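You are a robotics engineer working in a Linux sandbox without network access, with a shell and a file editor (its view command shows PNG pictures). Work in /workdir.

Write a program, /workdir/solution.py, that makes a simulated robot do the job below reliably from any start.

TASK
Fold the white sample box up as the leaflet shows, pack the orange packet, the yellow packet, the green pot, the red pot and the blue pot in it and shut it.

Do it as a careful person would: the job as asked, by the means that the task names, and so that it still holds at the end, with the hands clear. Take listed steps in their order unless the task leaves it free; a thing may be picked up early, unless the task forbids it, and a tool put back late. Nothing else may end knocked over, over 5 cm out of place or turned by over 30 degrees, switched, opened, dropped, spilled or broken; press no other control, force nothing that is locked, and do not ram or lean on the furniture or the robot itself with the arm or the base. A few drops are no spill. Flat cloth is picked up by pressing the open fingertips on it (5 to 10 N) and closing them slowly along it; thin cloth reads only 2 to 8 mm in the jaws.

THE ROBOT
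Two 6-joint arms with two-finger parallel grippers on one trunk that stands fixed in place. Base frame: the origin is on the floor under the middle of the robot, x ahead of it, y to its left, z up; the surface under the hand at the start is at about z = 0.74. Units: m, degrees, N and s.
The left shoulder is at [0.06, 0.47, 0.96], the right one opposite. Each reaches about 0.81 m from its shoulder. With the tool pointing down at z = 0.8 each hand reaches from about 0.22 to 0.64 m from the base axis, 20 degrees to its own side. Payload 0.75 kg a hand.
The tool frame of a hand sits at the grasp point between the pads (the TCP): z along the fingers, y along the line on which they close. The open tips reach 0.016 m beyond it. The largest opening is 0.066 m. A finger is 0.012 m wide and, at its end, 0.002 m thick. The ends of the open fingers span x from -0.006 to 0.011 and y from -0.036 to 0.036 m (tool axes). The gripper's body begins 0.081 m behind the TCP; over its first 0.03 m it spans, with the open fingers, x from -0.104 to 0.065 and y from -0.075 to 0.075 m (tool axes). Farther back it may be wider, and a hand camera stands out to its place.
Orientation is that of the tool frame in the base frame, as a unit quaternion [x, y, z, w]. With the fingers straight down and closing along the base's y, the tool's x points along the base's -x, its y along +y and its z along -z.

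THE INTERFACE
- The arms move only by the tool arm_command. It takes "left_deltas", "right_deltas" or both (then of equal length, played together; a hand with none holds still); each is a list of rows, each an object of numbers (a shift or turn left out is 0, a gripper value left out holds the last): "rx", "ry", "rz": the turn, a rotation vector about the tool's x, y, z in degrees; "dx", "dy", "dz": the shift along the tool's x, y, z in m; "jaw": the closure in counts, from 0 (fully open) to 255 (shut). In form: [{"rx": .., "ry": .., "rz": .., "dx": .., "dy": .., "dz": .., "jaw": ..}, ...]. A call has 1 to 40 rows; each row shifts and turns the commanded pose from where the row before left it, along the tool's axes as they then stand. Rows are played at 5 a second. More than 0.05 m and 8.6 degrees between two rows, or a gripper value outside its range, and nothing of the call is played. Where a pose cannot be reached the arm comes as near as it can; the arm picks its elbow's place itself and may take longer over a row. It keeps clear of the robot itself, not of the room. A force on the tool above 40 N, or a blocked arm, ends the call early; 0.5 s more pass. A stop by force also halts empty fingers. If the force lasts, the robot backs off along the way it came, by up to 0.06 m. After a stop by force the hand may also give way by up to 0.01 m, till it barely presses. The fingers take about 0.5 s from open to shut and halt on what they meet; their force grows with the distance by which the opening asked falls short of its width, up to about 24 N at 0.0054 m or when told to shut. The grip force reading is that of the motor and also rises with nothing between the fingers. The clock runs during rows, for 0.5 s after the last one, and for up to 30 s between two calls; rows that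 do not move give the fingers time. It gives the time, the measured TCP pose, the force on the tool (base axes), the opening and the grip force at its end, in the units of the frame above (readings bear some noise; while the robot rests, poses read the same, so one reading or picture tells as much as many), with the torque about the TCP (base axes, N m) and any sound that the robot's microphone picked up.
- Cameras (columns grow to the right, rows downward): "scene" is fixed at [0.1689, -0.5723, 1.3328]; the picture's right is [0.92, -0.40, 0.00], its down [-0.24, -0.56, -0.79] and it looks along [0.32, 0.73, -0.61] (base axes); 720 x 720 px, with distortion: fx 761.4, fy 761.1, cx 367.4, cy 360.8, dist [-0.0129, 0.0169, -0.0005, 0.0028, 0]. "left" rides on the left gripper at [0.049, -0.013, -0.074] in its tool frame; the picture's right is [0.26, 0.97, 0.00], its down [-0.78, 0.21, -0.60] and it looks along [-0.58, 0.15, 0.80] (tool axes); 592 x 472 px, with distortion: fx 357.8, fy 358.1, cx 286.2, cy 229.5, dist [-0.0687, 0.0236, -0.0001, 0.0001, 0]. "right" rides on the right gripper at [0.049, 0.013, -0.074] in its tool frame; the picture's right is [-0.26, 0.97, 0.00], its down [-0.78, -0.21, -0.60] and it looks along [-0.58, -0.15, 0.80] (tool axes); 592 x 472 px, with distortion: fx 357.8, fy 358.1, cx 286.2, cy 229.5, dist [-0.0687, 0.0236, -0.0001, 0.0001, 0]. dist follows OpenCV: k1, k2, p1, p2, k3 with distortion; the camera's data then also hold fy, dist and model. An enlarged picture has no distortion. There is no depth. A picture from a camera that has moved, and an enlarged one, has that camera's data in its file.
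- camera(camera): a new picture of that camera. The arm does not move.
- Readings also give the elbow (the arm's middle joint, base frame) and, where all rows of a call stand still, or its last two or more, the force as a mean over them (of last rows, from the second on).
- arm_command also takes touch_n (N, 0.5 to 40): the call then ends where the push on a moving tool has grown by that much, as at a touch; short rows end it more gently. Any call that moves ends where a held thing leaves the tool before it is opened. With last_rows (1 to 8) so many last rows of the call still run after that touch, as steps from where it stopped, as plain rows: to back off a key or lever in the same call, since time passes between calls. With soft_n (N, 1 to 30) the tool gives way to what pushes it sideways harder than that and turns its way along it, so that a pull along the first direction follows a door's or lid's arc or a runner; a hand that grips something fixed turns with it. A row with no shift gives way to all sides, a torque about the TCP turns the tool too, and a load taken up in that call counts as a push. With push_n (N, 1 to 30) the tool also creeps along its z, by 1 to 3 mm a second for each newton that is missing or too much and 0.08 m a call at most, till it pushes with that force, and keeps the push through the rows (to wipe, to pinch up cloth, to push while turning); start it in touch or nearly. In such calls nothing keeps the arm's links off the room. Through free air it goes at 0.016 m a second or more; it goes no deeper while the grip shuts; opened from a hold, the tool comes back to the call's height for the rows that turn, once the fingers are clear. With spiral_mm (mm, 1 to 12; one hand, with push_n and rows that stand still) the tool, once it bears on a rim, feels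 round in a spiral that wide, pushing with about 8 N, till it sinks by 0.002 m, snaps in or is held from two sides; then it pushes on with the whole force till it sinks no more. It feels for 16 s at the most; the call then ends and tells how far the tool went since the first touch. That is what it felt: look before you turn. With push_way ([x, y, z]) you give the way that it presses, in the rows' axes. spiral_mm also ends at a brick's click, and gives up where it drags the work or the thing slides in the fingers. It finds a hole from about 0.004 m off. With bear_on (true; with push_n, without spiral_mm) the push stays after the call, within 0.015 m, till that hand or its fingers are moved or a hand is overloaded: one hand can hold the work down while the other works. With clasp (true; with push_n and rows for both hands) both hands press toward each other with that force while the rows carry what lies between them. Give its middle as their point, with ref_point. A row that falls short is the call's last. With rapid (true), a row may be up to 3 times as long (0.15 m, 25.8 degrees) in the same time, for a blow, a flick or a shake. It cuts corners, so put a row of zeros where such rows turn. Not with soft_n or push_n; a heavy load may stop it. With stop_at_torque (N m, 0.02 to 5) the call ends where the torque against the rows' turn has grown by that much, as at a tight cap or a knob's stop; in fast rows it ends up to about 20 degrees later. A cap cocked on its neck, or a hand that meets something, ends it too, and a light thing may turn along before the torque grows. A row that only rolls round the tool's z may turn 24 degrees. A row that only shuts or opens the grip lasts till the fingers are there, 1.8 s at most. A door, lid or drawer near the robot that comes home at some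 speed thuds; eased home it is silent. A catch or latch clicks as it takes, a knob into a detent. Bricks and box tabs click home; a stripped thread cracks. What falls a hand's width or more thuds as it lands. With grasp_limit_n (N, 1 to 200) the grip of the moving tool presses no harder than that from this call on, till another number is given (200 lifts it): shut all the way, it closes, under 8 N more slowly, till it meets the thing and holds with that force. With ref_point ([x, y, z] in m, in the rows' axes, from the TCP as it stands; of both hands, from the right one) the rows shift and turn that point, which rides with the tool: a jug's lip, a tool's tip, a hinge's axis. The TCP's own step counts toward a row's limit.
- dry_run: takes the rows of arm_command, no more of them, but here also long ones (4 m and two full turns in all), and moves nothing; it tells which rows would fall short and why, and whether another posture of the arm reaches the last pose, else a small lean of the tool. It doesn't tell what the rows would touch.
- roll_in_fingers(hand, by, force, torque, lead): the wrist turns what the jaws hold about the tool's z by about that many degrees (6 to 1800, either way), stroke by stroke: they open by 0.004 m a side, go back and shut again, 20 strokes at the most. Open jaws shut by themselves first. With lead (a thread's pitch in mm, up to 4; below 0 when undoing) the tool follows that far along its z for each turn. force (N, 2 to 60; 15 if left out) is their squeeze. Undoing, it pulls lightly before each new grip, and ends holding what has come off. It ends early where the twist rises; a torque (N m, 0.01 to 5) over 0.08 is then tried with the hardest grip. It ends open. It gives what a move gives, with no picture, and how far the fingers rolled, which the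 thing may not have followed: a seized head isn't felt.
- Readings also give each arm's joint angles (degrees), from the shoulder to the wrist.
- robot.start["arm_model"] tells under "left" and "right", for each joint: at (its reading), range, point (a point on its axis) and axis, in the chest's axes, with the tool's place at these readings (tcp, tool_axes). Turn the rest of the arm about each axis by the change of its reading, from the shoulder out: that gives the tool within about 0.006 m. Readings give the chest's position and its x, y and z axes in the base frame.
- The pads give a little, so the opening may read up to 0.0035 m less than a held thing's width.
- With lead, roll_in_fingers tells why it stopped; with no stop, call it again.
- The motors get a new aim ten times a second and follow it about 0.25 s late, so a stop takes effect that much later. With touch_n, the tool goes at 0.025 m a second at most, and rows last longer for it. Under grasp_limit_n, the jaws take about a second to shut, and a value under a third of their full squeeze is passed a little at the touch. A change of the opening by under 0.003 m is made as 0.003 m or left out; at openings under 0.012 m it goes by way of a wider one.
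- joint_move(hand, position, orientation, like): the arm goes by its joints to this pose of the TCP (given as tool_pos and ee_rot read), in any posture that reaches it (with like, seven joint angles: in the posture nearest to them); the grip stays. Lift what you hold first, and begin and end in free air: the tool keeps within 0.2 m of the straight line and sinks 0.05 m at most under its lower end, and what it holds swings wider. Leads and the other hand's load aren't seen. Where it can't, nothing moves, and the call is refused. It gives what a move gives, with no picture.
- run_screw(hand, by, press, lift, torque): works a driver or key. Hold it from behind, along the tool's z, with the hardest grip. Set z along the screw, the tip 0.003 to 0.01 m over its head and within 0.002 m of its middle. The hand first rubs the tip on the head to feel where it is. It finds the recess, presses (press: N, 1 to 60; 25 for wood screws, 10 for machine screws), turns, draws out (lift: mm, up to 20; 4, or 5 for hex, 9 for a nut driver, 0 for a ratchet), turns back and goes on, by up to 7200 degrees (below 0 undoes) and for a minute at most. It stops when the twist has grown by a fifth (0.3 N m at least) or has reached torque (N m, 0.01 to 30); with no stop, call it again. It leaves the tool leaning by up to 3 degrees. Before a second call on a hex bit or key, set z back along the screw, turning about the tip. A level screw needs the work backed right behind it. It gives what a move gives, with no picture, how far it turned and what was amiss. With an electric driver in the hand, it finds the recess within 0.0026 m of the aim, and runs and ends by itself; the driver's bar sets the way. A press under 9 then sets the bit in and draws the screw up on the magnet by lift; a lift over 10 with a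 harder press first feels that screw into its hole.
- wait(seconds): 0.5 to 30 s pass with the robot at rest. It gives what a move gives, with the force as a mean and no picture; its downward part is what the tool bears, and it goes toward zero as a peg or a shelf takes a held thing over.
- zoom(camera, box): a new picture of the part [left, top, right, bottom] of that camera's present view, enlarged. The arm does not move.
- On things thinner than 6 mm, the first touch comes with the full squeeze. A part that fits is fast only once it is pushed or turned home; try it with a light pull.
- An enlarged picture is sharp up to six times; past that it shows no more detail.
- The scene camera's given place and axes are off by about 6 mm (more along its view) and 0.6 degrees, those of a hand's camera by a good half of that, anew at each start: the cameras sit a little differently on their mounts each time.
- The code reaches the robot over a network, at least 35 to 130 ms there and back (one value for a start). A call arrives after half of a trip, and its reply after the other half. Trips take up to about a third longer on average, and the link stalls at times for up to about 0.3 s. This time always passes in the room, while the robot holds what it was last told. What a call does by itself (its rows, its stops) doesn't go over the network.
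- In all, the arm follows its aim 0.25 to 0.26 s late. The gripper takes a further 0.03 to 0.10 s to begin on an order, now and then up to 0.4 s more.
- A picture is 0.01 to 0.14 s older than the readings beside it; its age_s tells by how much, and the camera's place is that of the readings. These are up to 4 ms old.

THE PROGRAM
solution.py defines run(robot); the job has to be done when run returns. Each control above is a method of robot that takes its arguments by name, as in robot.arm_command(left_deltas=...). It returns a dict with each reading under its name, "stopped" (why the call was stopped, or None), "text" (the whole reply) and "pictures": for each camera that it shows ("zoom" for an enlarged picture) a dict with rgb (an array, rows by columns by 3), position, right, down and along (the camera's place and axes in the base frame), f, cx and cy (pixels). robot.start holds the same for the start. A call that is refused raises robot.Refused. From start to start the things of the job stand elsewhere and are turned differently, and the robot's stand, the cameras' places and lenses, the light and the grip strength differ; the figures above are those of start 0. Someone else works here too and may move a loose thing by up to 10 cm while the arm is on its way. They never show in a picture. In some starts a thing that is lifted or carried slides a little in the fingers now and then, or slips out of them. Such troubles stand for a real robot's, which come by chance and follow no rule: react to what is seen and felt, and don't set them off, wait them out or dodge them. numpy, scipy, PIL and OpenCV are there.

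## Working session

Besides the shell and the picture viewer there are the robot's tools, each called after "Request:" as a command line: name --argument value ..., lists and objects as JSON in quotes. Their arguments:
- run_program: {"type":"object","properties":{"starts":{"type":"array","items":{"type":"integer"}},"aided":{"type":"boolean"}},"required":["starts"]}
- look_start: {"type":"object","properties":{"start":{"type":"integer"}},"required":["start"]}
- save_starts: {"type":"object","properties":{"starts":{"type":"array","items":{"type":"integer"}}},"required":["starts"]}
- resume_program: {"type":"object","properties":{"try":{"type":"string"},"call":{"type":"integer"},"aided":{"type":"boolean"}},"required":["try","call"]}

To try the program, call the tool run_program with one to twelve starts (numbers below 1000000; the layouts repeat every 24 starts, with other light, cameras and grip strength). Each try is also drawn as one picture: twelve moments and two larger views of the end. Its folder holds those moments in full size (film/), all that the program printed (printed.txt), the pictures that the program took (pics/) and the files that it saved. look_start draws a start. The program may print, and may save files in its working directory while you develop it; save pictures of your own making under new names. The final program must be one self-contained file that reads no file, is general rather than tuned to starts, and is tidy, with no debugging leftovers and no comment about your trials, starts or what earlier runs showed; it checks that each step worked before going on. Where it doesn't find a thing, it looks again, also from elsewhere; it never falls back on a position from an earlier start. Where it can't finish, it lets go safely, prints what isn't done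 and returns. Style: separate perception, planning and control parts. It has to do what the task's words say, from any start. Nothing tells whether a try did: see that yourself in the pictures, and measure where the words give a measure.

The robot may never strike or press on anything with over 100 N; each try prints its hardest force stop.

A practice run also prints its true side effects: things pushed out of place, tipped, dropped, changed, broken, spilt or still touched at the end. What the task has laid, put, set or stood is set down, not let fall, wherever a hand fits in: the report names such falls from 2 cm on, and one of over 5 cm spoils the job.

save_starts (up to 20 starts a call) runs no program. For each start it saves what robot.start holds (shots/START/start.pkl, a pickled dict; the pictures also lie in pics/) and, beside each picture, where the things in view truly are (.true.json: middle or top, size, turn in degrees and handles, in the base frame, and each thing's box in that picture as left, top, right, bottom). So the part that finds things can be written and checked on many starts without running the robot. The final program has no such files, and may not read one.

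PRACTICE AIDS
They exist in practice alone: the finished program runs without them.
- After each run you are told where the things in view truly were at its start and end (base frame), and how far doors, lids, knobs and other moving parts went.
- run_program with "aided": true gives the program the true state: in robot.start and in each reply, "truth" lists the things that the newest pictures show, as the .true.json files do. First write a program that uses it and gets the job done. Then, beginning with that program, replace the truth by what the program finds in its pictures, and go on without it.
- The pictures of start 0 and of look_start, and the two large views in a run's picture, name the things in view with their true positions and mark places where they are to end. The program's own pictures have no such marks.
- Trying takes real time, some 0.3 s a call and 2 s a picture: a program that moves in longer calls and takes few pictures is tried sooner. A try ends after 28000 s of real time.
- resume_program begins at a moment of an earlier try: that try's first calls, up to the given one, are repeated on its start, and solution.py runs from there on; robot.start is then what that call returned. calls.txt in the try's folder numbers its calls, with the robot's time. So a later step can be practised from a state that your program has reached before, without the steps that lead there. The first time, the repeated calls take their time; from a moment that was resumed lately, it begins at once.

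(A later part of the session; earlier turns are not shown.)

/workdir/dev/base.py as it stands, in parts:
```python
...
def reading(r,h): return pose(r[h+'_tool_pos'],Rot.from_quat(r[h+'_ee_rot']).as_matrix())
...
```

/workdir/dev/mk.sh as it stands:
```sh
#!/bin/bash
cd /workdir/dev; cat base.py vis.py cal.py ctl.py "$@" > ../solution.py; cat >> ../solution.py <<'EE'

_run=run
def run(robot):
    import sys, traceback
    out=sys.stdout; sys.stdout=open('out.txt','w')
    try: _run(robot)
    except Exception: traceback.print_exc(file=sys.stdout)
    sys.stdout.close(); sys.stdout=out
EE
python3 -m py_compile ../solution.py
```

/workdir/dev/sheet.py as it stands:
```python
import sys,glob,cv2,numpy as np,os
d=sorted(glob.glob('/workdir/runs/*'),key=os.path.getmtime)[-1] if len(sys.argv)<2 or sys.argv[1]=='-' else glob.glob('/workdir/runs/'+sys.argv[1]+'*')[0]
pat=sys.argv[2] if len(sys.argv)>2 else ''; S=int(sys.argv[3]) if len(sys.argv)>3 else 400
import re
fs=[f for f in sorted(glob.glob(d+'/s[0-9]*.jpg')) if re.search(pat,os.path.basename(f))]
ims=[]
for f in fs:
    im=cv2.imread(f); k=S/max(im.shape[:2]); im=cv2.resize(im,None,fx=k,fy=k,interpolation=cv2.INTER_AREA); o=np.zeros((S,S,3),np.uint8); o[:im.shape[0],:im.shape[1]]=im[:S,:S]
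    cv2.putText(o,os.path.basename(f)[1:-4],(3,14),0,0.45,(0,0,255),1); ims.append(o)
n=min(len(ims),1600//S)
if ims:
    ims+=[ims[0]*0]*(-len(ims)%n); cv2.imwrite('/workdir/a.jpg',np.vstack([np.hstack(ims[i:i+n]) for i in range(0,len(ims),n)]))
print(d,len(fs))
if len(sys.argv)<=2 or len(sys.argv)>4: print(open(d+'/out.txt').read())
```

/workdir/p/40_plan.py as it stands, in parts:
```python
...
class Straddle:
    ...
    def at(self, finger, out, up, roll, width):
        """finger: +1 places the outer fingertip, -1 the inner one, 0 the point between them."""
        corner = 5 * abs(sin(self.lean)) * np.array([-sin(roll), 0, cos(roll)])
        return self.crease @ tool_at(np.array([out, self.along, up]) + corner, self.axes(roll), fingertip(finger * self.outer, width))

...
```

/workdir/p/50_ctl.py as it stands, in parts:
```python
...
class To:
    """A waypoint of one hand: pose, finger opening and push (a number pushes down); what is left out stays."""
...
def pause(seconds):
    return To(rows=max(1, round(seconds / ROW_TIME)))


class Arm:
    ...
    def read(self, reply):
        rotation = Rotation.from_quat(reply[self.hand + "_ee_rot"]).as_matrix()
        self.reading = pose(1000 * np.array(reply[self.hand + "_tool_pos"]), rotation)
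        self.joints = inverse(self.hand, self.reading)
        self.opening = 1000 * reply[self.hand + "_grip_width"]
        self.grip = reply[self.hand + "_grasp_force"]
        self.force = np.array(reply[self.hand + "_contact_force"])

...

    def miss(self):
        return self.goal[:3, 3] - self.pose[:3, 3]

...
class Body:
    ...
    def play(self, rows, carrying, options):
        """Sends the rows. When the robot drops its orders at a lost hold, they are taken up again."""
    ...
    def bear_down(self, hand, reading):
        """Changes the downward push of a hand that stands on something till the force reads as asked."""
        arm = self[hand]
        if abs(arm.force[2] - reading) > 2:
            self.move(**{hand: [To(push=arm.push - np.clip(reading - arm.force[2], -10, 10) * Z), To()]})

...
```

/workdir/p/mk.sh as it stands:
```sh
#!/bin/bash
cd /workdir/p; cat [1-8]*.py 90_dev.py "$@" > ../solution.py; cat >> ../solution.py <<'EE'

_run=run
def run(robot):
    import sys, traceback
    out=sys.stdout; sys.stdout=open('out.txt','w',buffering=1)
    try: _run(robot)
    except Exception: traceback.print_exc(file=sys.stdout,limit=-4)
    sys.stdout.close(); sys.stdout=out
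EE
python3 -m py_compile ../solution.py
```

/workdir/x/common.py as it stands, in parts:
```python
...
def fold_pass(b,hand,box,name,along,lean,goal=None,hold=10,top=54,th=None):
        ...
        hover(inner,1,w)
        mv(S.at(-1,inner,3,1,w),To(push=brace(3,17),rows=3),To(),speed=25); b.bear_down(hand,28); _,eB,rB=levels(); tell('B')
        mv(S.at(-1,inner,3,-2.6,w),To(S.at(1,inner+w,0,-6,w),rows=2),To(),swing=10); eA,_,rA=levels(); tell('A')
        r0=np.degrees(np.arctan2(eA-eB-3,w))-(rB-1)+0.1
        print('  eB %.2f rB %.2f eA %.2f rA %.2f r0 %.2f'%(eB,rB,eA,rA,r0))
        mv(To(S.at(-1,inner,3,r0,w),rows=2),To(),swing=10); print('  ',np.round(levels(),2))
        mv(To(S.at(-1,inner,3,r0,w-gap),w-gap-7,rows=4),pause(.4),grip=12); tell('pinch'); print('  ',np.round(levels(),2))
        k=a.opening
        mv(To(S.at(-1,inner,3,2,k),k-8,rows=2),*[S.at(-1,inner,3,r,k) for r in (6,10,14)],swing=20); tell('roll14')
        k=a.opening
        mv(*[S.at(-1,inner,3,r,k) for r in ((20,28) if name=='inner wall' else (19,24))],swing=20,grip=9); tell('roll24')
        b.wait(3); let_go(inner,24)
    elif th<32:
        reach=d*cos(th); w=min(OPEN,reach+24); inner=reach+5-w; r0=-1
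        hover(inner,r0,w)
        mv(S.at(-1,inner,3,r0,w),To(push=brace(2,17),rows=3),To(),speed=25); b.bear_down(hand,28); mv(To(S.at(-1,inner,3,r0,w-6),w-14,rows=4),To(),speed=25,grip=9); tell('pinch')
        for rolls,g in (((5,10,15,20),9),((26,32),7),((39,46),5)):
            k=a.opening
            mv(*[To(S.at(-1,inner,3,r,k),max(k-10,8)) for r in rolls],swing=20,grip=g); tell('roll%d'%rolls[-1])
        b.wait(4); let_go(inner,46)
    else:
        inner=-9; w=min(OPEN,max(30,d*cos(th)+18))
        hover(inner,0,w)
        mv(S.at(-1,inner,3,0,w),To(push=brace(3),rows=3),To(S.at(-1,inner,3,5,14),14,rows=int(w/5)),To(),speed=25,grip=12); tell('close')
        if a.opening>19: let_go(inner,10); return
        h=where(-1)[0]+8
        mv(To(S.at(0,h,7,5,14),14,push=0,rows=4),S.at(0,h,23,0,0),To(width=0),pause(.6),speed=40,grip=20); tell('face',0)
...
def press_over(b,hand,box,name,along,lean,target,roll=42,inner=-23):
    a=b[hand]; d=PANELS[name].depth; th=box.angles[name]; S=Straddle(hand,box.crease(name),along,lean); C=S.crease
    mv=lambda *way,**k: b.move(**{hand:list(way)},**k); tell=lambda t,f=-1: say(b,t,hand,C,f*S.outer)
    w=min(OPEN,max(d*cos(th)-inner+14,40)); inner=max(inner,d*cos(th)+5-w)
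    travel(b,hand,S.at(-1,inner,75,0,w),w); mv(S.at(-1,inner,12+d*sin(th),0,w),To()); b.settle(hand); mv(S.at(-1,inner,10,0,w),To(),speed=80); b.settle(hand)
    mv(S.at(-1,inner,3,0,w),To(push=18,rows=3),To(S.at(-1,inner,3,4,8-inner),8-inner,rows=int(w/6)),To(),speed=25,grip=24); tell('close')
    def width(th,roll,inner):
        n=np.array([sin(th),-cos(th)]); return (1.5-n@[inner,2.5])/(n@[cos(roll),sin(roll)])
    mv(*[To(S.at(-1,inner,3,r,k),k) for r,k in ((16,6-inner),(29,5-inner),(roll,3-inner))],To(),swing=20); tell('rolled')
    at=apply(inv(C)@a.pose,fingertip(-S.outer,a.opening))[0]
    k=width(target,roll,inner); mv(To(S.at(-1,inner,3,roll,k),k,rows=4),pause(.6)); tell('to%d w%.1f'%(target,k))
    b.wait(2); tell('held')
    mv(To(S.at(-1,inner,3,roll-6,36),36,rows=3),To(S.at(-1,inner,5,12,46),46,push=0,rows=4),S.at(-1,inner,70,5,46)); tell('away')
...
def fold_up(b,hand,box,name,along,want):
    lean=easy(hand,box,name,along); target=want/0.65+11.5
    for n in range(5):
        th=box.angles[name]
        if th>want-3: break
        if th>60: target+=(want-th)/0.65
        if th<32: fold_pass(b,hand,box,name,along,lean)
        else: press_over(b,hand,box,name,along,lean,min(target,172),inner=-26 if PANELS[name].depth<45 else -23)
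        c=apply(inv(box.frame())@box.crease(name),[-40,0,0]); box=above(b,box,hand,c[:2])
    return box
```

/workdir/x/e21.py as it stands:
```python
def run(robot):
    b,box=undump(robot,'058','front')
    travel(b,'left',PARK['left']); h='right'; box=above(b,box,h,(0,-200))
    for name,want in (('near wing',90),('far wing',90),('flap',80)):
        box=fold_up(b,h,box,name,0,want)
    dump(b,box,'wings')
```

View /workdir/start0/pics/000_scene.png

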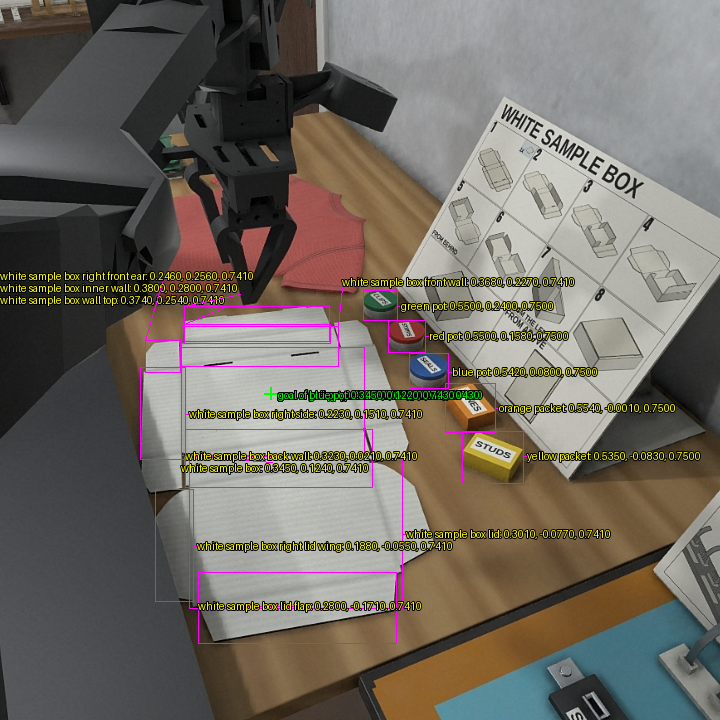

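```bash
cd /workdir; cat runs/059_start6/out.txt | cut -c1-200; echo; cat runs/052_start6/out.txt | cut -c1-200 | grep -v TEXT | tail -60
```

```text
lean near wing right 0 0
near wing 1
B          r tip [-15.5  -0.    4.2] miss [ 1.  0. -1.] F [ 3. -1. 28.] w62.1 g0 ENB=83 SN=89 WF=1 EFB=82 ENF=90 @381,58,2,-2
A          r tip [-15.8   0.    5.4] miss [ 1. -0. -0.] F [ 2. -3. 29.] w63.0 g1 ENB=83 SN=89 WF=1 EFB=82 ENF=90 @381,58,2,-2
  eB 1.18 rB 0.95 eA 1.50 rA -3.59 r0 -2.31
   [ 3.27  1.21 -0.86]
pinch      r tip [-15.3   0.4   4.1] miss [ 3. -1. -2.] F [ 2. -0. 25.] w49.5 g5 ENB=83 SN=89 WF=1 EFB=82 @381,58,2,-1
   [ 3.2   1.1  -1.04]
roll14     r tip [-15.2   0.6   4.3] miss [ 5. -1. -0.] F [ 1. -1. 24.] w40.5 g0 ENB=83 WF=1 SN=89 EFB=82 @380,58,2,-1
roll24     r tip [-15.5   0.9   4.5] miss [ 2. -1. -1.] F [ 8.  7. 30.] w38.7 g0 ENB=83 WF=1 SN=89 EFB=82 @380,58,2,-1
away       r tip [-16.    3.6  65. ] miss [ 2. -4.  4.] F [-3. -3. -1.] w65.7 g0 ENB=83 SN=89 EFB=82 WF=1 @382,58,2,-1
near wing 1
B          r tip [-15.5  -1.4   4.2] miss [ 1.  1. -1.] F [ 4. -1. 29.] w60.9 g0 ENB=83 SN=89 WF=1 EFB=82 ENF=90 @383,59,2,-2
A          r tip [-15.8  -1.1   7.4] miss [ 1.  1. -1.] F [ 2. -3. 30.] w61.8 g0 ENB=83 SN=89 WF=1 EFB=82 ENF=90 @383,59,2,-1
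  eB 1.24 rB 0.86 eA 1.62 rA -5.38 r0 -2.17
   [ 1.54  1.21 -2.5 ]
pinch      r tip [-15.4  -0.4   4.2] miss [ 3. -0. -1.] F [ 1. -2. 22.] w49.8 g5 ENB=83 SN=89 WF=1 EFB=82 @382,59,2,-1
   [ 2.13  1.19 -2.37]
roll14     r tip [-15.6  -0.2   4.2] miss [ 1. -0. -1.] F [ 5.  1. 25.] w48.6 g10 WN=21 ENB=83 SN=89 WF=1 EFB=82 @382,59,2,-1
roll24     r tip [-16.   -0.1   4.5] miss [ 1.  0. -1.] F [10.  7. 28.] w47.7 g6 WN=33 ENB=83 WF=1 SN=89 EFB=82 @382,59,2,-1
away       r tip [-16.1  -0.2  70.1] miss [ 0.  0. -1.] F [-1. -2. -1.] w66.0 g0 WN=14 ENB=83 SN=89 EFB=82 WF=1 ENF=90 @383,59,2,-1
near wing 14
pinch      r tip [-17.6   1.1   4.3] miss [ 2. -1. -1.] F [ 3.  2. 24.] w51.0 g9 WN=14 ENB=83 SN=89 WF=1 EFB=82 @383,59,2,-1
roll20     r tip [-17.7   1.4   4.5] miss [-0. -1. -1.] F [ 5.  2. 27.] w48.0 g9 WN=42 ENB=83 WF=1 SN=89 EFB=82 @383,59,2,-1
roll32     r tip [-17.8   1.6   4.5] miss [-0. -2. -1.] F [10.  8. 31.] w45.3 g7 WN=58 ENB=83 WF=1 EFB=82 SN=89 @383,59,2,-1
roll46     r tip [-18.2   1.6   4.7] miss [-0. -1. -0.] F [ 9.  8. 31.] w42.0 g4 WN=75 ENB=83 WF=1 EFB=82 SN=89 @383,59,2,-1
away       r tip [-17.5  -0.7  69.8] miss [-1.  1.  0.] F [-3. -3. -2.] w66.0 g0 WN=42 ENB=83 SN=89 EFB=82 WF=1 ENF=90 @384,60,2,-1
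close      r tip [-25.3   1.3   4.1] miss [-1. -1. -1.] F [ 2.  1. 27.] w34.5 g2 WN=71 ENB=83 WF=1 EFB=82 SN=89 @383,60,2,-1
rolled     r tip [-24.    2.    4.5] miss [-1. -2. -0.] F [ 3.  3. 33.] w25.5 g0 WN=113 ENB=83 WF=1 EFB=82 SN=89 @383,60,2,-1
to149 w13.0 r tip [-21.6   2.1   4.5] miss [-4. -2. -1.] F [ 9.  7. 34.] w11.4 g0 WN=138 ENB=83 WF=1 EFB=82 SN=89 @383,60,2,-1
held       r tip [-21.6   2.2   4.5] miss [-4. -2. -1.] F [ 8.  7. 35.] w11.4 g0 WN=138 ENB=83 WF=1 EFB=82 SN=89 @383,60,2,-1
   TEXT 348 ['stops so far: 1, the hardest at 55 N', 'stopped in row 2 (right hand): the force on the tool passed its limit at 55 N (the readings are from after the stop); the commanded pose is now th
Traceback (most recent call last):
  File "solution.py", line 646, in press_over
    mv(To(S.at(-1,inner,3,roll-6,36),36,rows=3),To(S.at(-1,inner,5,12,46),46,push=0,rows=4),S.at(-1,inner,70,5,46)); tell('away')
    ~~^^^^^^^^^^^^^^^^^^^^^^^^^^^^^^^^^^^^^^^^^^^^^^^^^^^^^^^^^^^^^^^^^^^^^^^^^^^^^^^^^^^^^^^^^^^^^^^^^^^^^^^^^^^^^
  File "solution.py", line 636, in <lambda>
    mv=lambda *way,**k: b.move(**{hand:list(way)},**k); tell=lambda t,f=-1: say(b,t,hand,C,f*S.outer)
                        ~~~~~~^^^^^^^^^^^^^^^^^^^^^^^^
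  File "solution.py", line 387, in move
    self.play(rows, carrying, {} if grip is None else {"grasp_limit_n": grip})
    ~~~~~~~~~^^^^^^^^^^^^^^^^^^^^^^^^^^^^^^^^^^^^^^^^^^^^^^^^^^^^^^^^^^^^^^^^^
  File "solution.py", line 401, in play
    raise Setback(stop or "a pose was out of reach")
<run_path>.Setback: stopped in row 2 (right hand): the force on the tool passed its limit at 55 N (the readings are from after the stop); the commanded pose is now the measured one

B          r tip [-32.7  -0.8   3.8] miss [ 1.  1. -1.] F [ 3.  2. 28.] w50.1 g0 WF=84 FL=79 EFB=68 WN=78 ENB=70 SF=89 @397,55,2,-3
rolled     r tip [-33.4   0.4   5.1] miss [ 2. -0. -2.] F [-1. -1. 25.] w44.1 g0 WF=108 FL=79 EFB=68 WN=78 ENB=70 SF=89 SN=89 @397,55,2,-3
to120 w29  r tip [-30.4  -0.4   5.3] miss [-1.  0. -2.] F [ 4.  4. 25.] w26.7 g0 WF=131 FL=79 EFB=68 WN=78 ENB=70 SF=89 SN=89 @397,55,2,-3
to140 w21  r tip [-28.5  -2.2   5.2] miss [-3.  2. -1.] F [ 8.  4. 22.] w18.9 g0 WF=142 FL=79 EFB=68 WN=78 ENB=70 SF=89 SN=89 @396,54,2,-4
to156 w15  r tip [-27.9  -2.1   5.1] miss [-4.  2. -2.] F [ 3.  2. 22.] w12.9 g0 WF=156 FL=79 EFB=68 WN=78 ENB=70 SF=89 SN=89 @396,54,2,-4
held       r tip [-27.9  -2.    5.2] miss [-3.  2. -1.] F [ 4.  2. 24.] w12.3 g0 WF=157 FL=79 EFB=68 WN=78 ENB=70 SF=89 SN=89 @396,54,2,-4
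away       r tip [-27.   -3.1  64.1] miss [3. 3. 6.] F [ 0.  1. -3.] w55.5 g0 WF=91 FL=79 EFB=68 WN=78 ENB=69 SF=89 @393,54,2,-4
B          r tip [-32.4   0.2   4.1] miss [-0. -0. -1.] F [ 3.  4. 29.] w55.2 g0 WN=78 FL=79 ENB=69 WF=91 EFB=68 SN=89 SF=89 @393,54,2,-4
rolled     r tip [-32.8   1.1   4.4] miss [ 1. -1. -1.] F [ 5.  6. 29.] w43.8 g0 WN=93 FL=79 ENB=69 WF=91 EFB=68 SN=89 SF=89 @393,54,2,-4
to120 w29  r tip [-28.7   1.    4.5] miss [-2. -1. -1.] F [ 7.  8. 28.] w26.4 g0 WN=116 FL=79 ENB=69 WF=91 EFB=68 SN=89 SF=89 @393,54,2,-4
to140 w21  r tip [-27.9   0.9   4.4] miss [-3. -1. -1.] F [ 7.  7. 29.] w18.9 g0 WN=128 FL=79 ENB=69 WF=91 EFB=68 SN=89 SF=89 @393,54,2,-4
to156 w15  r tip [-27.5   0.8   4.6] miss [-4. -1. -1.] F [ 8.  6. 28.] w12.6 g0 WN=146 FL=79 ENB=69 WF=91 EFB=68 SN=89 SF=89 @393,54,2,-4
held       r tip [-27.6   0.7   4.5] miss [-4. -0. -1.] F [ 7.  7. 28.] w12.6 g0 WN=146 FL=79 ENB=69 WF=91 EFB=68 SN=89 SF=89 @393,54,2,-4
away       r tip [-22.7  -0.4  68.8] miss [-1.  0.  1.] F [-3. -4. -2.] w55.8 g0 WN=86 FL=79 ENB=69 WF=91 SN=89 EFB=68 SF=89 @395,55,2,-4
SAVED wings call 460
-102.61434057323758 [-35.24  30.8  101.33 -34.5   39.46  -6.21]
pin        l tip [-0.4  1.  51.1] miss [-3. -1.  1.] F [-1. -2. 19.] w0.0 g26 WT=91 FW=89 IW=88 WN=86 EFF=90 SN=89 SF=89 FL=79 ENB=69 @395,55,2,-4
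[-120, -124, -91, -19, 66]
pinch      r tip [   0.8 -283.5   25.1] miss [-1. -4. -0.] F [-3. -2.  2.] w2.1 g21 WT=91 FL=79 FW=89 IW=88 EFF=90 WF=91 WN=86 SN=89 SF=89 @395,55,2,-4
lift8      r tip [   0.9 -278.9   53.8] miss [-1. -3. -0.] F [ 1.  2. -4.] w2.1 g21 WT=91 FL=78 FW=89 IW=88 EFF=90 LID=3 WF=91 WN=86 SN=89 SF=89 @395,55,3,-4 tilt1
lift16     r tip [   0.7 -270.8   81.3] miss [-1. -2. -1.] F [-3. -2.  0.] w2.1 g21 WT=91 FL=78 FW=90 IW=88 EFF=90 LID=6 WF=91 WN=86 SN=89 SF=89 @394,55,4,-4 tilt2
lift24     r tip [   1.  -259.6  107.1] miss [-1. -0. -0.] F [-3. -5. -0.] w2.1 g21 WT=91 FL=79 FW=90 IW=88 EFF=91 LID=12 WF=91 WN=86 SN=89 SF=89 @395,55,7,-4 tilt4
lift32     r tip [   1.4 -245.   130. ] miss [-1.  2.  0.] F [-4. -5. -0.] w2.1 g20 WT=91 FL=79 FW=90 IW=88 EFF=91 LID=19 WF=91 WN=86 SN=89 SF=89 @395,55,8,-4 tilt5
lift40     r tip [   1.1 -225.8  151.7] miss [-1.  2.  0.] F [-3. -6. -1.] w2.1 g21 WT=91 FL=78 FW=90 IW=88 EFF=91 LID=29 WF=91 WN=86 SN=89 SF=89 @395,55,9,-4 tilt5
SAVED end call 478
```

```bash
cd /workdir; python3 - <<'E'
s=open('p/50_ctl.py').read()
s=s.replace("""        self.play(rows, carrying, {} if grip is None else {"grasp_limit_n": grip})
""","""        if any(jaw for r in rows.values() for _, jaw in r):  # the arm follows a row later than the fingers do
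            rows = {hand: list(zip([t for t, _ in r] + [r[-1][0]], [{}] + [jaw for _, jaw in r])) for hand, r in rows.items()}
        self.play(rows, carrying, {} if grip is None else {"grasp_limit_n": grip})
""")
open('p/50_ctl.py','w').write(s)
s=open('x/common.py').read()
s=s.replace("""mv(S.at(-1,inner,3,0,w),To(push=18,rows=3),To(S.at(-1,inner,3,4,8-inner),8-inner,rows=int(w/6)),To(),speed=25,grip=24); tell('close')""",
"""mv(S.at(-1,inner,3,0,w),To(push=15,rows=3),To(S.at(-1,inner,3,4,8-inner),8-inner,rows=int(w/6)),To(),speed=25,grip=24); tell('close')""")
s=s.replace("""    mv(To(S.at(-1,inner,3,roll-6,36),36,rows=3),To(S.at(-1,inner,5,12,46),46,push=0,rows=4),S.at(-1,inner,70,5,46)); tell('away')""",
"""    mv(To(push=6),To(S.at(-1,inner,3.5,roll-8,34),34,rows=5),To(S.at(-1,inner,5,12,46),46,push=0,rows=4),S.at(-1,inner,70,5,46)); tell('away')""")
open('x/common.py','w').write(s)
E
cd p; ./mk.sh ../x/common.py ../x/e21.py
```

```text
(no output)
```

Request:
resume_program --try "058_start6" --call 286 --aided true

```text
start 6: the program ran to its end; ended at 731 s after 106 calls; force stops 1, the hardest at 42 N; side effects: sample box lid is still touched; picture: runs/060_start6/film.png
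truly, at the start (base frame, m): white sample box middle [0.389, 0.011, 0.741], turned -177.0 degrees; orange packet middle [0.598, -0.048, 0.75], turned -99.0 degrees; white sample box inside top [0.389, 0.01, 0.743], turned -177.0 degrees; yellow packet middle [0.607, -0.196, 0.75], turned -97.0 degrees; green pot middle [0.554, 0.194, 0.75], turned -89.0 degrees; red pot middle [0.6, 0.108, 0.75], turned -102.0 degrees; blue pot middle [0.596, 0.031, 0.75], turned -80.0 degrees; white sample box wall top middle [0.382, 0.144, 0.741], turned to -0.0 degrees (shut 90.0, open 0.0); white sample box inner wall middle [0.38, 0.171, 0.741], turned to 0.0 degrees (shut 90.0, open 0.0); white sample box front wall middle [0.383, 0.117, 0.741], turned to -0.0 degrees (shut 90.0, open 0.0); white sample box right front ear middle [0.258, 0.112, 0.741], turned to -0.0 degrees (shut 90.0, open 0.0); white sample box back wall middle [0.395, -0.094, 0.741], turned to -0.0 degrees (shut 90.0, open 0.0); white sample box right back ear middle [0.27, -0.101, 0.741], turned to 0.0 degrees (shut 90.0, open 0.0); white sample box lid middle [0.401, -0.195, 0.741], turned to 0.0 degrees (shut 90.0, open 0.0); white sample box right lid wing middle [0.286, -0.204, 0.741], turned to 0.0 degrees (shut 90.0, open 0.0); white sample box right side middle [0.264, 0.004, 0.741], turned to 0.0 degrees (shut 90.0, open 0.0)
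truly, at the end (base frame, m): white sample box middle [0.382, 0.061, 0.742], turned 178.0 degrees; orange packet middle [0.598, -0.048, 0.75], turned -99.0 degrees; white sample box inside top [0.381, 0.059, 0.743], turned 178.0 degrees; yellow packet middle [0.607, -0.196, 0.75], turned -97.0 degrees; green pot middle [0.555, 0.194, 0.75], turned -89.0 degrees; red pot middle [0.6, 0.108, 0.75], turned -102.0 degrees; blue pot middle [0.596, 0.031, 0.75], turned -80.0 degrees; white sample box left lid wing middle [0.489, -0.152, 0.746], turned to 13.5 degrees (shut 90.0, open 0.0); white sample box lid middle [0.374, -0.145, 0.741], turned to 0.0 degrees (shut 90.0, open 0.0); white sample box lid flap middle [0.371, -0.241, 0.742], turned to 0.1 degrees (shut 90.0, open 0.0); white sample box left back ear middle [0.454, -0.023, 0.766], turned to 82.4 degrees (shut 90.0, open 0.0); white sample box back wall middle [0.378, -0.045, 0.742], turned to -0.0 degrees (shut 90.0, open 0.0); white sample box right lid wing middle [0.277, -0.145, 0.76], turned to 89.9 degrees (shut 90.0, open 0.0); white sample box left side middle [0.483, 0.058, 0.766], turned to 89.2 degrees (shut 90.0, open 0.0); upright grey clip middle [0.425, -0.41, 0.753], turned -90.0 degrees; long sample strip middle [0.625, -0.41, 0.768], turned -90.0 degrees
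truly, parts that move: white sample box wall top turns from 90 (shut) to 0 (open) degrees: -0 at the start, -0 to 90.7 on the way, 90.7 at the end; white sample box inner wall turns from 90 (shut) to 0 (open) degrees: 0 at the start, 0 to 88.4 on the way, 88.4 at the end; white sample box front wall turns from 90 (shut) to 0 (open) degrees: -0 at the start, -0 to 89.4 on the way, 89.4 at the end; white sample box right front ear turns from 90 (shut) to 0 (open) degrees: -0 at the start, -0 to 89.6 on the way, 89.6 at the end; white sample box back wall turns from 90 (shut) to 0 (open) degrees: -0 at the start, -0.1 to -0 on the way, -0 at the end; white sample box right back ear turns from 90 (shut) to 0 (open) degrees: 0 at the start, 0 to 82.7 on the way, 82.6 at the end; white sample box lid turns from 90 (shut) to 0 (open) degrees: 0 at the start, 0 to 0 on the way, 0 at the end; white sample box right lid wing turns from 90 (shut) to 0 (open) degrees: 0 at the start, 0 to 151.8 on the way, 89.9 at the end
```

```bash
cd /workdir; python3 dev/sheet.py - '' 400 1 | sed -E 's/ (ENB|EFB|SN|SF|ENF|EFF|WT|FW|IW)=[0-9]+//g' | cut -c1-170
```

```text
/workdir/runs/060_start6 7
lean near wing right 0 0
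near wing 1
B          r tip [-14.4   1.3   4.1] miss [-0. -1. -1.] F [ 7.  3. 28.] w61.8 g0 WF=1 @381,58,2,-2
A          r tip [-16.2   1.1   7. ] miss [ 1. -1. -1.] F [ 4.  1. 33.] w63.6 g3 WF=1 @381,58,2,-1
  eB 1.14 rB 0.87 eA 1.57 rA -4.91 r0 -2.14
   [ 1.91  1.19 -2.11]
pinch      r tip [-16.3   1.    4.2] miss [ 4. -1. -1.] F [ 5.  5. 24.] w49.5 g6 WF=1 @381,58,2,-1
   [ 2.46  1.23 -2.05]
roll14     r tip [-15.9   1.4   4.1] miss [ 1. -1. -1.] F [ 7.  7. 26.] w48.3 g10 WN=21 WF=1 @381,58,2,-1
roll24     r tip [-16.2   1.6   4.2] miss [ 2. -1. -1.] F [ 9.  8. 28.] w47.1 g6 WN=33 WF=1 @381,58,2,-1
away       r tip [-15.1   3.3  66.7] miss [-1. -3.  3.] F [-2. -4. -2.] w65.7 g0 WN=14 WF=1 @382,58,2,-1
near wing 14
pinch      r tip [-18.2  -0.1   4.2] miss [ 2. -0. -1.] F [-0. -4. 16.] w51.9 g9 WN=14 WF=1 @382,58,2,-1
roll20     r tip [-18.1   0.3   4.4] miss [ 0. -1. -1.] F [ 4.  1. 24.] w48.6 g8 WN=42 WF=1 @381,58,2,-1
roll32     r tip [-18.3   0.1   4.5] miss [-0. -0. -1.] F [ 6.  6. 27.] w45.9 g6 WN=58 WF=1 @382,58,2,-1
roll46     r tip [-18.6   0.6   4.3] miss [ 0. -1.  0.] F [ 7.  6. 26.] w42.3 g6 WN=77 WF=1 @382,58,2,-1
away       r tip [-18.   -0.2  70.3] miss [-1. -0. -0.] F [-3. -4. -2.] w65.7 g0 WN=43 WF=1 @382,58,2,-1
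close      r tip [-24.4   1.4   4.3] miss [-2. -2. -1.] F [ 1.  0. 21.] w34.8 g3 WN=70 WF=1 @380,58,2,-1
rolled     r tip [-24.8   2.    4.9] miss [-1. -2. -1.] F [ 7.  9. 28.] w27.0 g0 WN=111 WF=1 @380,58,2,-1
to149 w13.0 r tip [-22.1   1.8   4.9] miss [-3. -2. -1.] F [ 7.  6. 29.] w11.1 g0 WN=140 WF=1 @380,58,2,-1
held       r tip [-22.2   1.8   4.8] miss [-3. -2. -1.] F [ 6.  6. 28.] w11.4 g0 WN=140 WF=1 @380,58,2,-1
away       r tip [-23.    1.1  67.7] miss [-3. -1.  2.] F [-2. -4. -2.] w45.6 g0 WN=78 WF=1 @383,59,2,-1
close      r tip [-25.4  -0.8   4.1] miss [-0.  1. -1.] F [-1. -3. 19.] w33.3 g0 WN=78 WF=1 @381,59,2,-1
rolled     r tip [-25.3  -0.3   4.7] miss [ 0.  0. -1.] F [ 6.  6. 25.] w26.1 g0 WN=114 WF=1 @381,59,2,-1
to168 w5.2 r tip [-20.8  -0.6   5.1] miss [-6.  1. -3.] F [10.  7. 30.] w7.2 g22 WN=150 WF=1 @381,59,2,-1
held       r tip [-20.8  -0.7   5.1] miss [-6.  1. -3.] F [10.  7. 30.] w7.2 g21 WN=150 WF=1 @381,59,2,-1
away       r tip [-24.7   0.2  67. ] miss [-1. -0.  3.] F [-2. -3. -3.] w46.2 g0 WN=87 WF=1 @385,61,2,-1
close      r tip [-24.3  -0.5   4.3] miss [-2.  0. -1.] F [-2. -3. 18.] w33.9 g2 WN=87 WF=1 @384,60,2,-1
rolled     r tip [-24.9  -0.3   4.7] miss [-0.  0. -1.] F [ 5.  5. 27.] w26.4 g0 WN=112 WF=1 @384,60,2,-1
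to172 w3.4 r tip [-23.3  -0.2   4.7] miss [-4.  0. -3.] F [ 9.  9. 34.] w7.8 g25 WN=152 WF=1 @384,60,2,-1
held       r tip [-23.4  -0.3   4.7] miss [-4.  0. -3.] F [10.  9. 33.] w7.8 g25 WN=152 WF=1 @384,60,2,-1
away       r tip [-22.5  -0.1  69.5] miss [-3. -0.  0.] F [-2. -3. -2.] w45.6 g0 WN=90 WF=1 @385,61,2,-1
lean far wing right 0 0
far wing 1
B          r tip [-17.8  -2.6   3.6] miss [ 3.  2. -0.] F [ 5. -0. 29.] w62.1 g0 WN=90 @385,61,2,-1
A          r tip [-17.8  -2.4  10. ] miss [ 3.  2. -4.] F [-3. -7. 28.] w62.4 g0 WN=90 @385,61,2,-1
  eB 0.58 rB 0.21 eA 3.66 rA -5.83 r0 0.97
   [ 3.75  0.78 -0.03]
pinch      r tip [-18.   -2.2   3.8] miss [ 3.  2. -0.] F [ 2. -3. 30.] w54.3 g10 WN=90 @385,61,2,-1
   [ 3.75  0.79 -0.04]
roll14     r tip [-17.8  -1.6   3.9] miss [7. 1. 1.] F [ 1. -1. 34.] w45.6 g0 WN=90 @385,61,2,-1
roll24     r tip [-17.8  -1.5   4.5] miss [ 3.  1. -1.] F [ 0. -1. 37.] w44.4 g0 WN=90 @385,61,2,-1
away       r tip [-20.2   1.   64.6] miss [ 2. -1.  6.] F [ 1. -0. -3.] w65.7 g0 WN=90 @384,61,2,-1
far wing 0
B          r tip [-16.   -0.7   3.9] miss [ 2.  1. -1.] F [12.  5. 29.] w60.3 g0 WN=90 @383,61,2,-1
A          r tip [-17.9  -1.1   7.3] miss [ 3.  1. -1.] F [-3. -4. 28.] w61.8 g0 WN=90 @383,61,2,-1
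  eB 0.91 rB 0.61 eA 0.98 rA -5.91 r0 -2.21
   [ 0.75  0.68 -2.77]
pinch      r tip [-16.9  -1.1   3.8] miss [ 0.  1. -1.] F [ 9.  4. 35.] w58.5 g11 WN=90 @383,61,2,-1
   [ 1.27  0.77 -2.45]
roll14     r tip [-16.6  -1.2   4.1] miss [ 2.  1. -1.] F [ 9.  3. 38.] w57.0 g10 WF=24 WN=90 @383,61,2,-1
   TEXT 392 ['stops so far: 1, the hardest at 42 N', 'stopped in row 4 (right hand): the force on the tool passed its limit at 42 N (the readings are from after the stop)
Traceback (most recent call last):
  File "solution.py", line 558, in fold_pass
    mv(*[S.at(-1,inner,3,r,k) for r in ((20,28) if name=='inner wall' else (19,24))],swing=20,grip=9); tell('roll24')
    ~~^^^^^^^^^^^^^^^^^^^^^^^^^^^^^^^^^^^^^^^^^^^^^^^^^^^^^^^^^^^^^^^^^^^^^^^^^^^^^^^^^^^^^^^^^^^^^^^
  File "solution.py", line 534, in <lambda>
    mv=lambda *way,**k: b.move(**{hand:list(way)},**k)
                        ~~~~~~^^^^^^^^^^^^^^^^^^^^^^^^
  File "solution.py", line 389, in move
    self.play(rows, carrying, {} if grip is None else {"grasp_limit_n": grip})
    ~~~~~~~~~^^^^^^^^^^^^^^^^^^^^^^^^^^^^^^^^^^^^^^^^^^^^^^^^^^^^^^^^^^^^^^^^^
  File "solution.py", line 403, in play
    raise Setback(stop or "a pose was out of reach")
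<run_path>.Setback: stopped in row 4 (right hand): the force on the tool passed its limit at 42 N (the readings are from after the stop); the commanded pose is now the me
```

```bash
cd /workdir; python3 - <<'E'
s=open('p/50_ctl.py').read()
s=s.replace("""    def miss(self):""","""    def bearing_down(self, reading):
        \"\"\"The push with which a hand that stands on something comes to this upward force reading.\"\"\"
        return self.push - np.clip(reading - self.force[2], -12, 10) * Z

    def miss(self):""")
s=s.replace("To(push=arm.push - np.clip(reading - arm.force[2], -10, 10) * Z)","To(push=arm.bearing_down(reading))")
open('p/50_ctl.py','w').write(s)
s=open('x/common.py').read()
s=s.replace("""mv(To(S.at(-1,inner,3,2,k),k-8,rows=2),*[S.at""","""mv(To(S.at(-1,inner,3,2,k),k-8,push=a.bearing_down(22),rows=2),*[S.at""")
s=s.replace("""mv(*[S.at(-1,inner,3,r,k) for r in ((20,28) if name=='inner wall' else (19,24))],swing=20,grip=9)""","""mv(*[To(S.at(-1,inner,3,r,k),push=a.bearing_down(24)) for r in ((20,28) if name=='inner wall' else (19,24))],swing=20,grip=9)""")
s=s.replace("""mv(*[To(S.at(-1,inner,3,r,k),max(k-10,8)) for r in rolls],swing=20,grip=g)""","""mv(*[To(S.at(-1,inner,3,r,k),max(k-10,8),push=a.bearing_down(23)) for r in rolls],swing=20,grip=g)""")
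s=s.replace("""    k=width(target,roll,inner); mv(To(S.at(-1,inner,3,roll,k),k,rows=4),pause(.6))""","""    k=width(target,roll,inner); mv(To(S.at(-1,inner,3,roll,k),k,push=a.bearing_down(24),rows=4),pause(.6))""")
s=s.replace("target=want/0.65+11.5\n","target=want/0.65+(23 if name.startswith('near') else 14)\n")
open('x/common.py','w').write(s)
E
cd p; ./mk.sh ../x/common.py ../x/e21.py
```

```text
(no output)
```

Request:
resume_program --try "058_start6" --call 286 --aided true

```text
start 6: the program ran to its end; ended at 898 s after 185 calls; force stops 0; side effects: none; picture: runs/061_start6/film.png
truly, at the start (base frame, m): white sample box middle [0.389, 0.011, 0.741], turned -177.0 degrees; orange packet middle [0.598, -0.048, 0.75], turned -99.0 degrees; white sample box inside top [0.389, 0.01, 0.743], turned -177.0 degrees; yellow packet middle [0.607, -0.196, 0.75], turned -97.0 degrees; green pot middle [0.554, 0.194, 0.75], turned -89.0 degrees; red pot middle [0.6, 0.108, 0.75], turned -102.0 degrees; blue pot middle [0.596, 0.031, 0.75], turned -80.0 degrees; white sample box wall top middle [0.382, 0.144, 0.741], turned to -0.0 degrees (shut 90.0, open 0.0); white sample box inner wall middle [0.38, 0.171, 0.741], turned to 0.0 degrees (shut 90.0, open 0.0); white sample box front wall middle [0.383, 0.117, 0.741], turned to -0.0 degrees (shut 90.0, open 0.0); white sample box right front ear middle [0.258, 0.112, 0.741], turned to -0.0 degrees (shut 90.0, open 0.0); white sample box back wall middle [0.395, -0.094, 0.741], turned to -0.0 degrees (shut 90.0, open 0.0); white sample box right back ear middle [0.27, -0.101, 0.741], turned to 0.0 degrees (shut 90.0, open 0.0); white sample box lid middle [0.401, -0.195, 0.741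], turned to 0.0 degrees (shut 90.0, open 0.0); white sample box right lid wing middle [0.286, -0.204, 0.741], turned to 0.0 degrees (shut 90.0, open 0.0); white sample box right side middle [0.264, 0.004, 0.741], turned to 0.0 degrees (shut 90.0, open 0.0)
truly, at the end (base frame, m): white sample box middle [0.387, 0.071, 0.742], turned 178.0 degrees; orange packet middle [0.598, -0.048, 0.75], turned -99.0 degrees; white sample box inside top [0.387, 0.069, 0.743], turned 178.0 degrees; yellow packet middle [0.607, -0.196, 0.75], turned -97.0 degrees; green pot middle [0.555, 0.194, 0.75], turned -89.0 degrees; red pot middle [0.6, 0.108, 0.75], turned -102.0 degrees; blue pot middle [0.596, 0.031, 0.75], turned -80.0 degrees; white sample box lid flap middle [0.38, -0.214, 0.761], turned to 84.9 degrees (shut 90.0, open 0.0); upright grey clip middle [0.425, -0.41, 0.753], turned -90.0 degrees; white sample box lid middle [0.382, -0.135, 0.741], turned to 0.0 degrees (shut 90.0, open 0.0); white sample box right lid wing middle [0.285, -0.136, 0.76], turned to 90.0 degrees (shut 90.0, open 0.0); upright grey clip middle [0.425, -0.446, 0.753], turned -90.0 degrees; white sample box left lid wing middle [0.478, -0.141, 0.76], turned to 91.4 degrees (shut 90.0, open 0.0); white sample box back wall middle [0.385, -0.035, 0.742], turned to -0.0 degrees (shut 90.0, open 0.0); long sample strip middle [0.625, -0.41, 0.768], turned -90.0 degrees; white sample box right back ear middle [0.31, -0.009, 0.766], turned to 82.6 degrees (shut 90.0, open 0.0)
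truly, parts that move: white sample box wall top turns from 90 (shut) to 0 (open) degrees: -0 at the start, -0 to 90.7 on the way, 90.7 at the end; white sample box inner wall turns from 90 (shut) to 0 (open) degrees: 0 at the start, 0 to 88.4 on the way, 88.4 at the end; white sample box front wall turns from 90 (shut) to 0 (open) degrees: -0 at the start, -0 to 89.4 on the way, 89.4 at the end; white sample box right front ear turns from 90 (shut) to 0 (open) degrees: -0 at the start, -0 to 89.6 on the way, 89.6 at the end; white sample box back wall turns from 90 (shut) to 0 (open) degrees: -0 at the start, -0.1 to -0 on the way, -0 at the end; white sample box right back ear turns from 90 (shut) to 0 (open) degrees: 0 at the start, 0 to 82.7 on the way, 82.6 at the end; white sample box lid turns from 90 (shut) to 0 (open) degrees: 0 at the start, 0 to 0 on the way, 0 at the end; white sample box right lid wing turns from 90 (shut) to 0 (open) degrees: 0 at the start, 0 to 153.4 on the way, 90 at the end
```

```bash
cd /workdir; python3 dev/sheet.py - '' 400 1 | sed -E 's/ (ENB|EFB|SN|SF|ENF|EFF|WT|FW|IW)=[0-9]+//g' | grep -v '^roll[0-9]\|^held\|^  \|^A \|^close' | cut -c1-170
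```

```text
/workdir/runs/061_start6 13
lean near wing right 0 0
near wing 1
B          r tip [-14.5   1.5   4.3] miss [-0. -1. -1.] F [ 7.  3. 27.] w61.8 g0 WF=1 @381,58,2,-2
pinch      r tip [-16.7   1.1   4.3] miss [ 4. -1. -1.] F [ 6.  5. 23.] w50.7 g8 WF=1 @381,58,2,-2
away       r tip [-14.9   1.1  66.5] miss [-2. -1.  3.] F [-3. -3. -2.] w66.0 g0 WN=15 WF=1 @382,58,2,-2
near wing 15
pinch      r tip [-19.2   0.5   4.3] miss [ 3. -0. -1.] F [ 4.  4. 19.] w52.2 g10 WN=15 WF=1 @382,58,2,-2
away       r tip [-18.2   1.8  68.5] miss [-1. -2.  1.] F [-1. -3. -2.] w66.0 g0 WN=43 WF=1 @382,58,2,-2
rolled     r tip [-24.1   0.7   4.6] miss [-1. -0. -1.] F [ 7.  7. 27.] w26.7 g0 WN=110 WF=1 @381,58,2,-2
to161 w8.5 r tip [-20.1   0.    5.1] miss [-5.  0. -2.] F [ 5.  7. 27.] w6.9 g12 WN=148 WF=1 @381,58,2,-2
away       r tip [-24.4  -0.5  69. ] miss [-1.  0.  1.] F [-3. -3. -3.] w45.6 g0 WN=84 WF=1 @385,61,2,-1
rolled     r tip [-26.5  -0.4   4.8] miss [ 0.  1. -2.] F [ 7.  6. 25.] w28.5 g0 WN=110 WF=1 @384,61,2,-1
to171 w3.9 r tip [-24.9  -0.8   4.9] miss [-3.  1. -3.] F [10.  9. 29.] w8.1 g23 WN=153 WF=1 @384,61,2,-1
away       r tip [-27.2   1.6  70.9] miss [ 1. -2. -1.] F [-2. -3. -2.] w45.9 g0 WN=90 WF=1 @387,62,2,-1
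lean far wing right 0 0
far wing 1
B          r tip [-16.4  -0.9   3.7] miss [ 2.  1. -1.] F [12.  6. 29.] w61.8 g0 WF=1 WN=90 @387,62,2,-1
pinch      r tip [-15.8  -2.    3.8] miss [-1.  2. -1.] F [ 9.  3. 26.] w57.9 g10 WF=1 WN=90 @386,62,2,-2
away       r tip [-18.   -2.7  66.2] miss [2. 3. 4.] F [-1.  0. -2.] w66.0 g0 WF=19 WN=90 @385,61,2,-2
far wing 19
pinch      r tip [-20.2  -1.4   4. ] miss [-1.  2. -1.] F [ 9.  4. 26.] w61.2 g6 WF=19 WN=90 @384,61,2,-2
away       r tip [-18.   -1.1  69.8] miss [-2.  1.  0.] F [-5. -3. -0.] w66.0 g0 WF=57 WN=90 @383,61,2,-2
rolled     r tip [-26.7   1.    5. ] miss [ 1. -1. -2.] F [ 3.  2. 19.] w28.2 g0 WF=123 WN=90 @383,61,2,-2
to152 w12.1 r tip [-24.2   0.4   5. ] miss [-1. -0. -1.] F [ 7.  5. 24.] w9.9 g0 WF=160 WN=90 @383,60,2,-2
away       r tip [-23.4   0.9  71.2] miss [-2. -1. -1.] F [ 1.  1. -3.] w45.6 g0 WF=92 WN=90 @382,60,2,-2
lean flap right 0 0
flap 0
B          r tip [-15.2   0.5   3.7] miss [ 0. -1. -0.] F [ 7. -1. 32.] w61.8 g0 WN=90 WF=91 @382,60,2,-2
pinch      r tip [-14.   -0.    3.5] miss [ 1.  0. -0.] F [ 3.  1. 28.] w50.7 g8 WN=90 WF=91 @382,60,2,-2
away       r tip [-16.9   0.4  69.5] miss [ 1. -0.  0.] F [-2.  3. -3.] w65.7 g0 FL=14 WN=90 WF=91 @384,63,2,-2
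flap 14
pinch      r tip [-18.7   0.    3.5] miss [ 1.  0. -0.] F [ 3. -1. 31.] w53.7 g6 FL=14 WN=90 WF=91 @384,63,2,-2
away       r tip [-22.1   1.9  70.1] miss [ 3. -2. -0.] F [-3.  5. -3.] w66.0 g0 FL=45 WF=91 WN=90 @384,63,2,-2
rolled     r tip [-24.8   0.7   5. ] miss [-1. -1. -1.] F [ 6. -5. 27.] w26.7 g0 FL=112 WN=90 WF=91 @384,63,2,-2
to137 w17.4 r tip [-25.    0.8   5.1] miss [-1. -1. -2.] F [ 6. -6. 26.] w16.5 g0 FL=129 WN=90 WF=91 @384,63,1,-2
away       r tip [-25.4   1.7  68.4] miss [-1. -2.  2.] F [-3.  3. -2.] w46.2 g0 FL=73 WN=90 WF=91 @385,65,2,-2
rolled     r tip [-24.9   0.2   4.9] miss [-1. -0. -1.] F [ 4. -3. 26.] w27.0 g0 FL=112 WN=90 WF=91 @385,65,2,-2
to147 w13.9 r tip [-22.1   0.1   4.8] miss [-3. -0. -1.] F [ 7. -4. 27.] w12.0 g0 FL=137 WN=90 WF=91 @385,65,2,-2
away       r tip [-27.   -0.3  70. ] miss [ 1.  0. -0.] F [-3.  3. -2.] w46.5 g0 FL=76 WN=90 WF=91 @386,69,2,-2
rolled     r tip [-25.5  -0.9   4.9] miss [ 0.  1. -1.] F [ 3. -2. 28.] w26.7 g0 FL=114 WN=90 WF=91 @387,68,2,-2
to152 w11.9 r tip [-23.9  -0.6   4.7] miss [-2.  0. -1.] F [ 8. -7. 25.] w10.5 g0 FL=148 WN=90 WF=91 @387,68,2,-2
away       r tip [-26.1  -0.4  66. ] miss [0. 0. 4.] F [-3.  3. -2.] w45.9 g0 FL=85 WN=90 WF=91 @387,71,2,-2
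SAVED wings call 471
```

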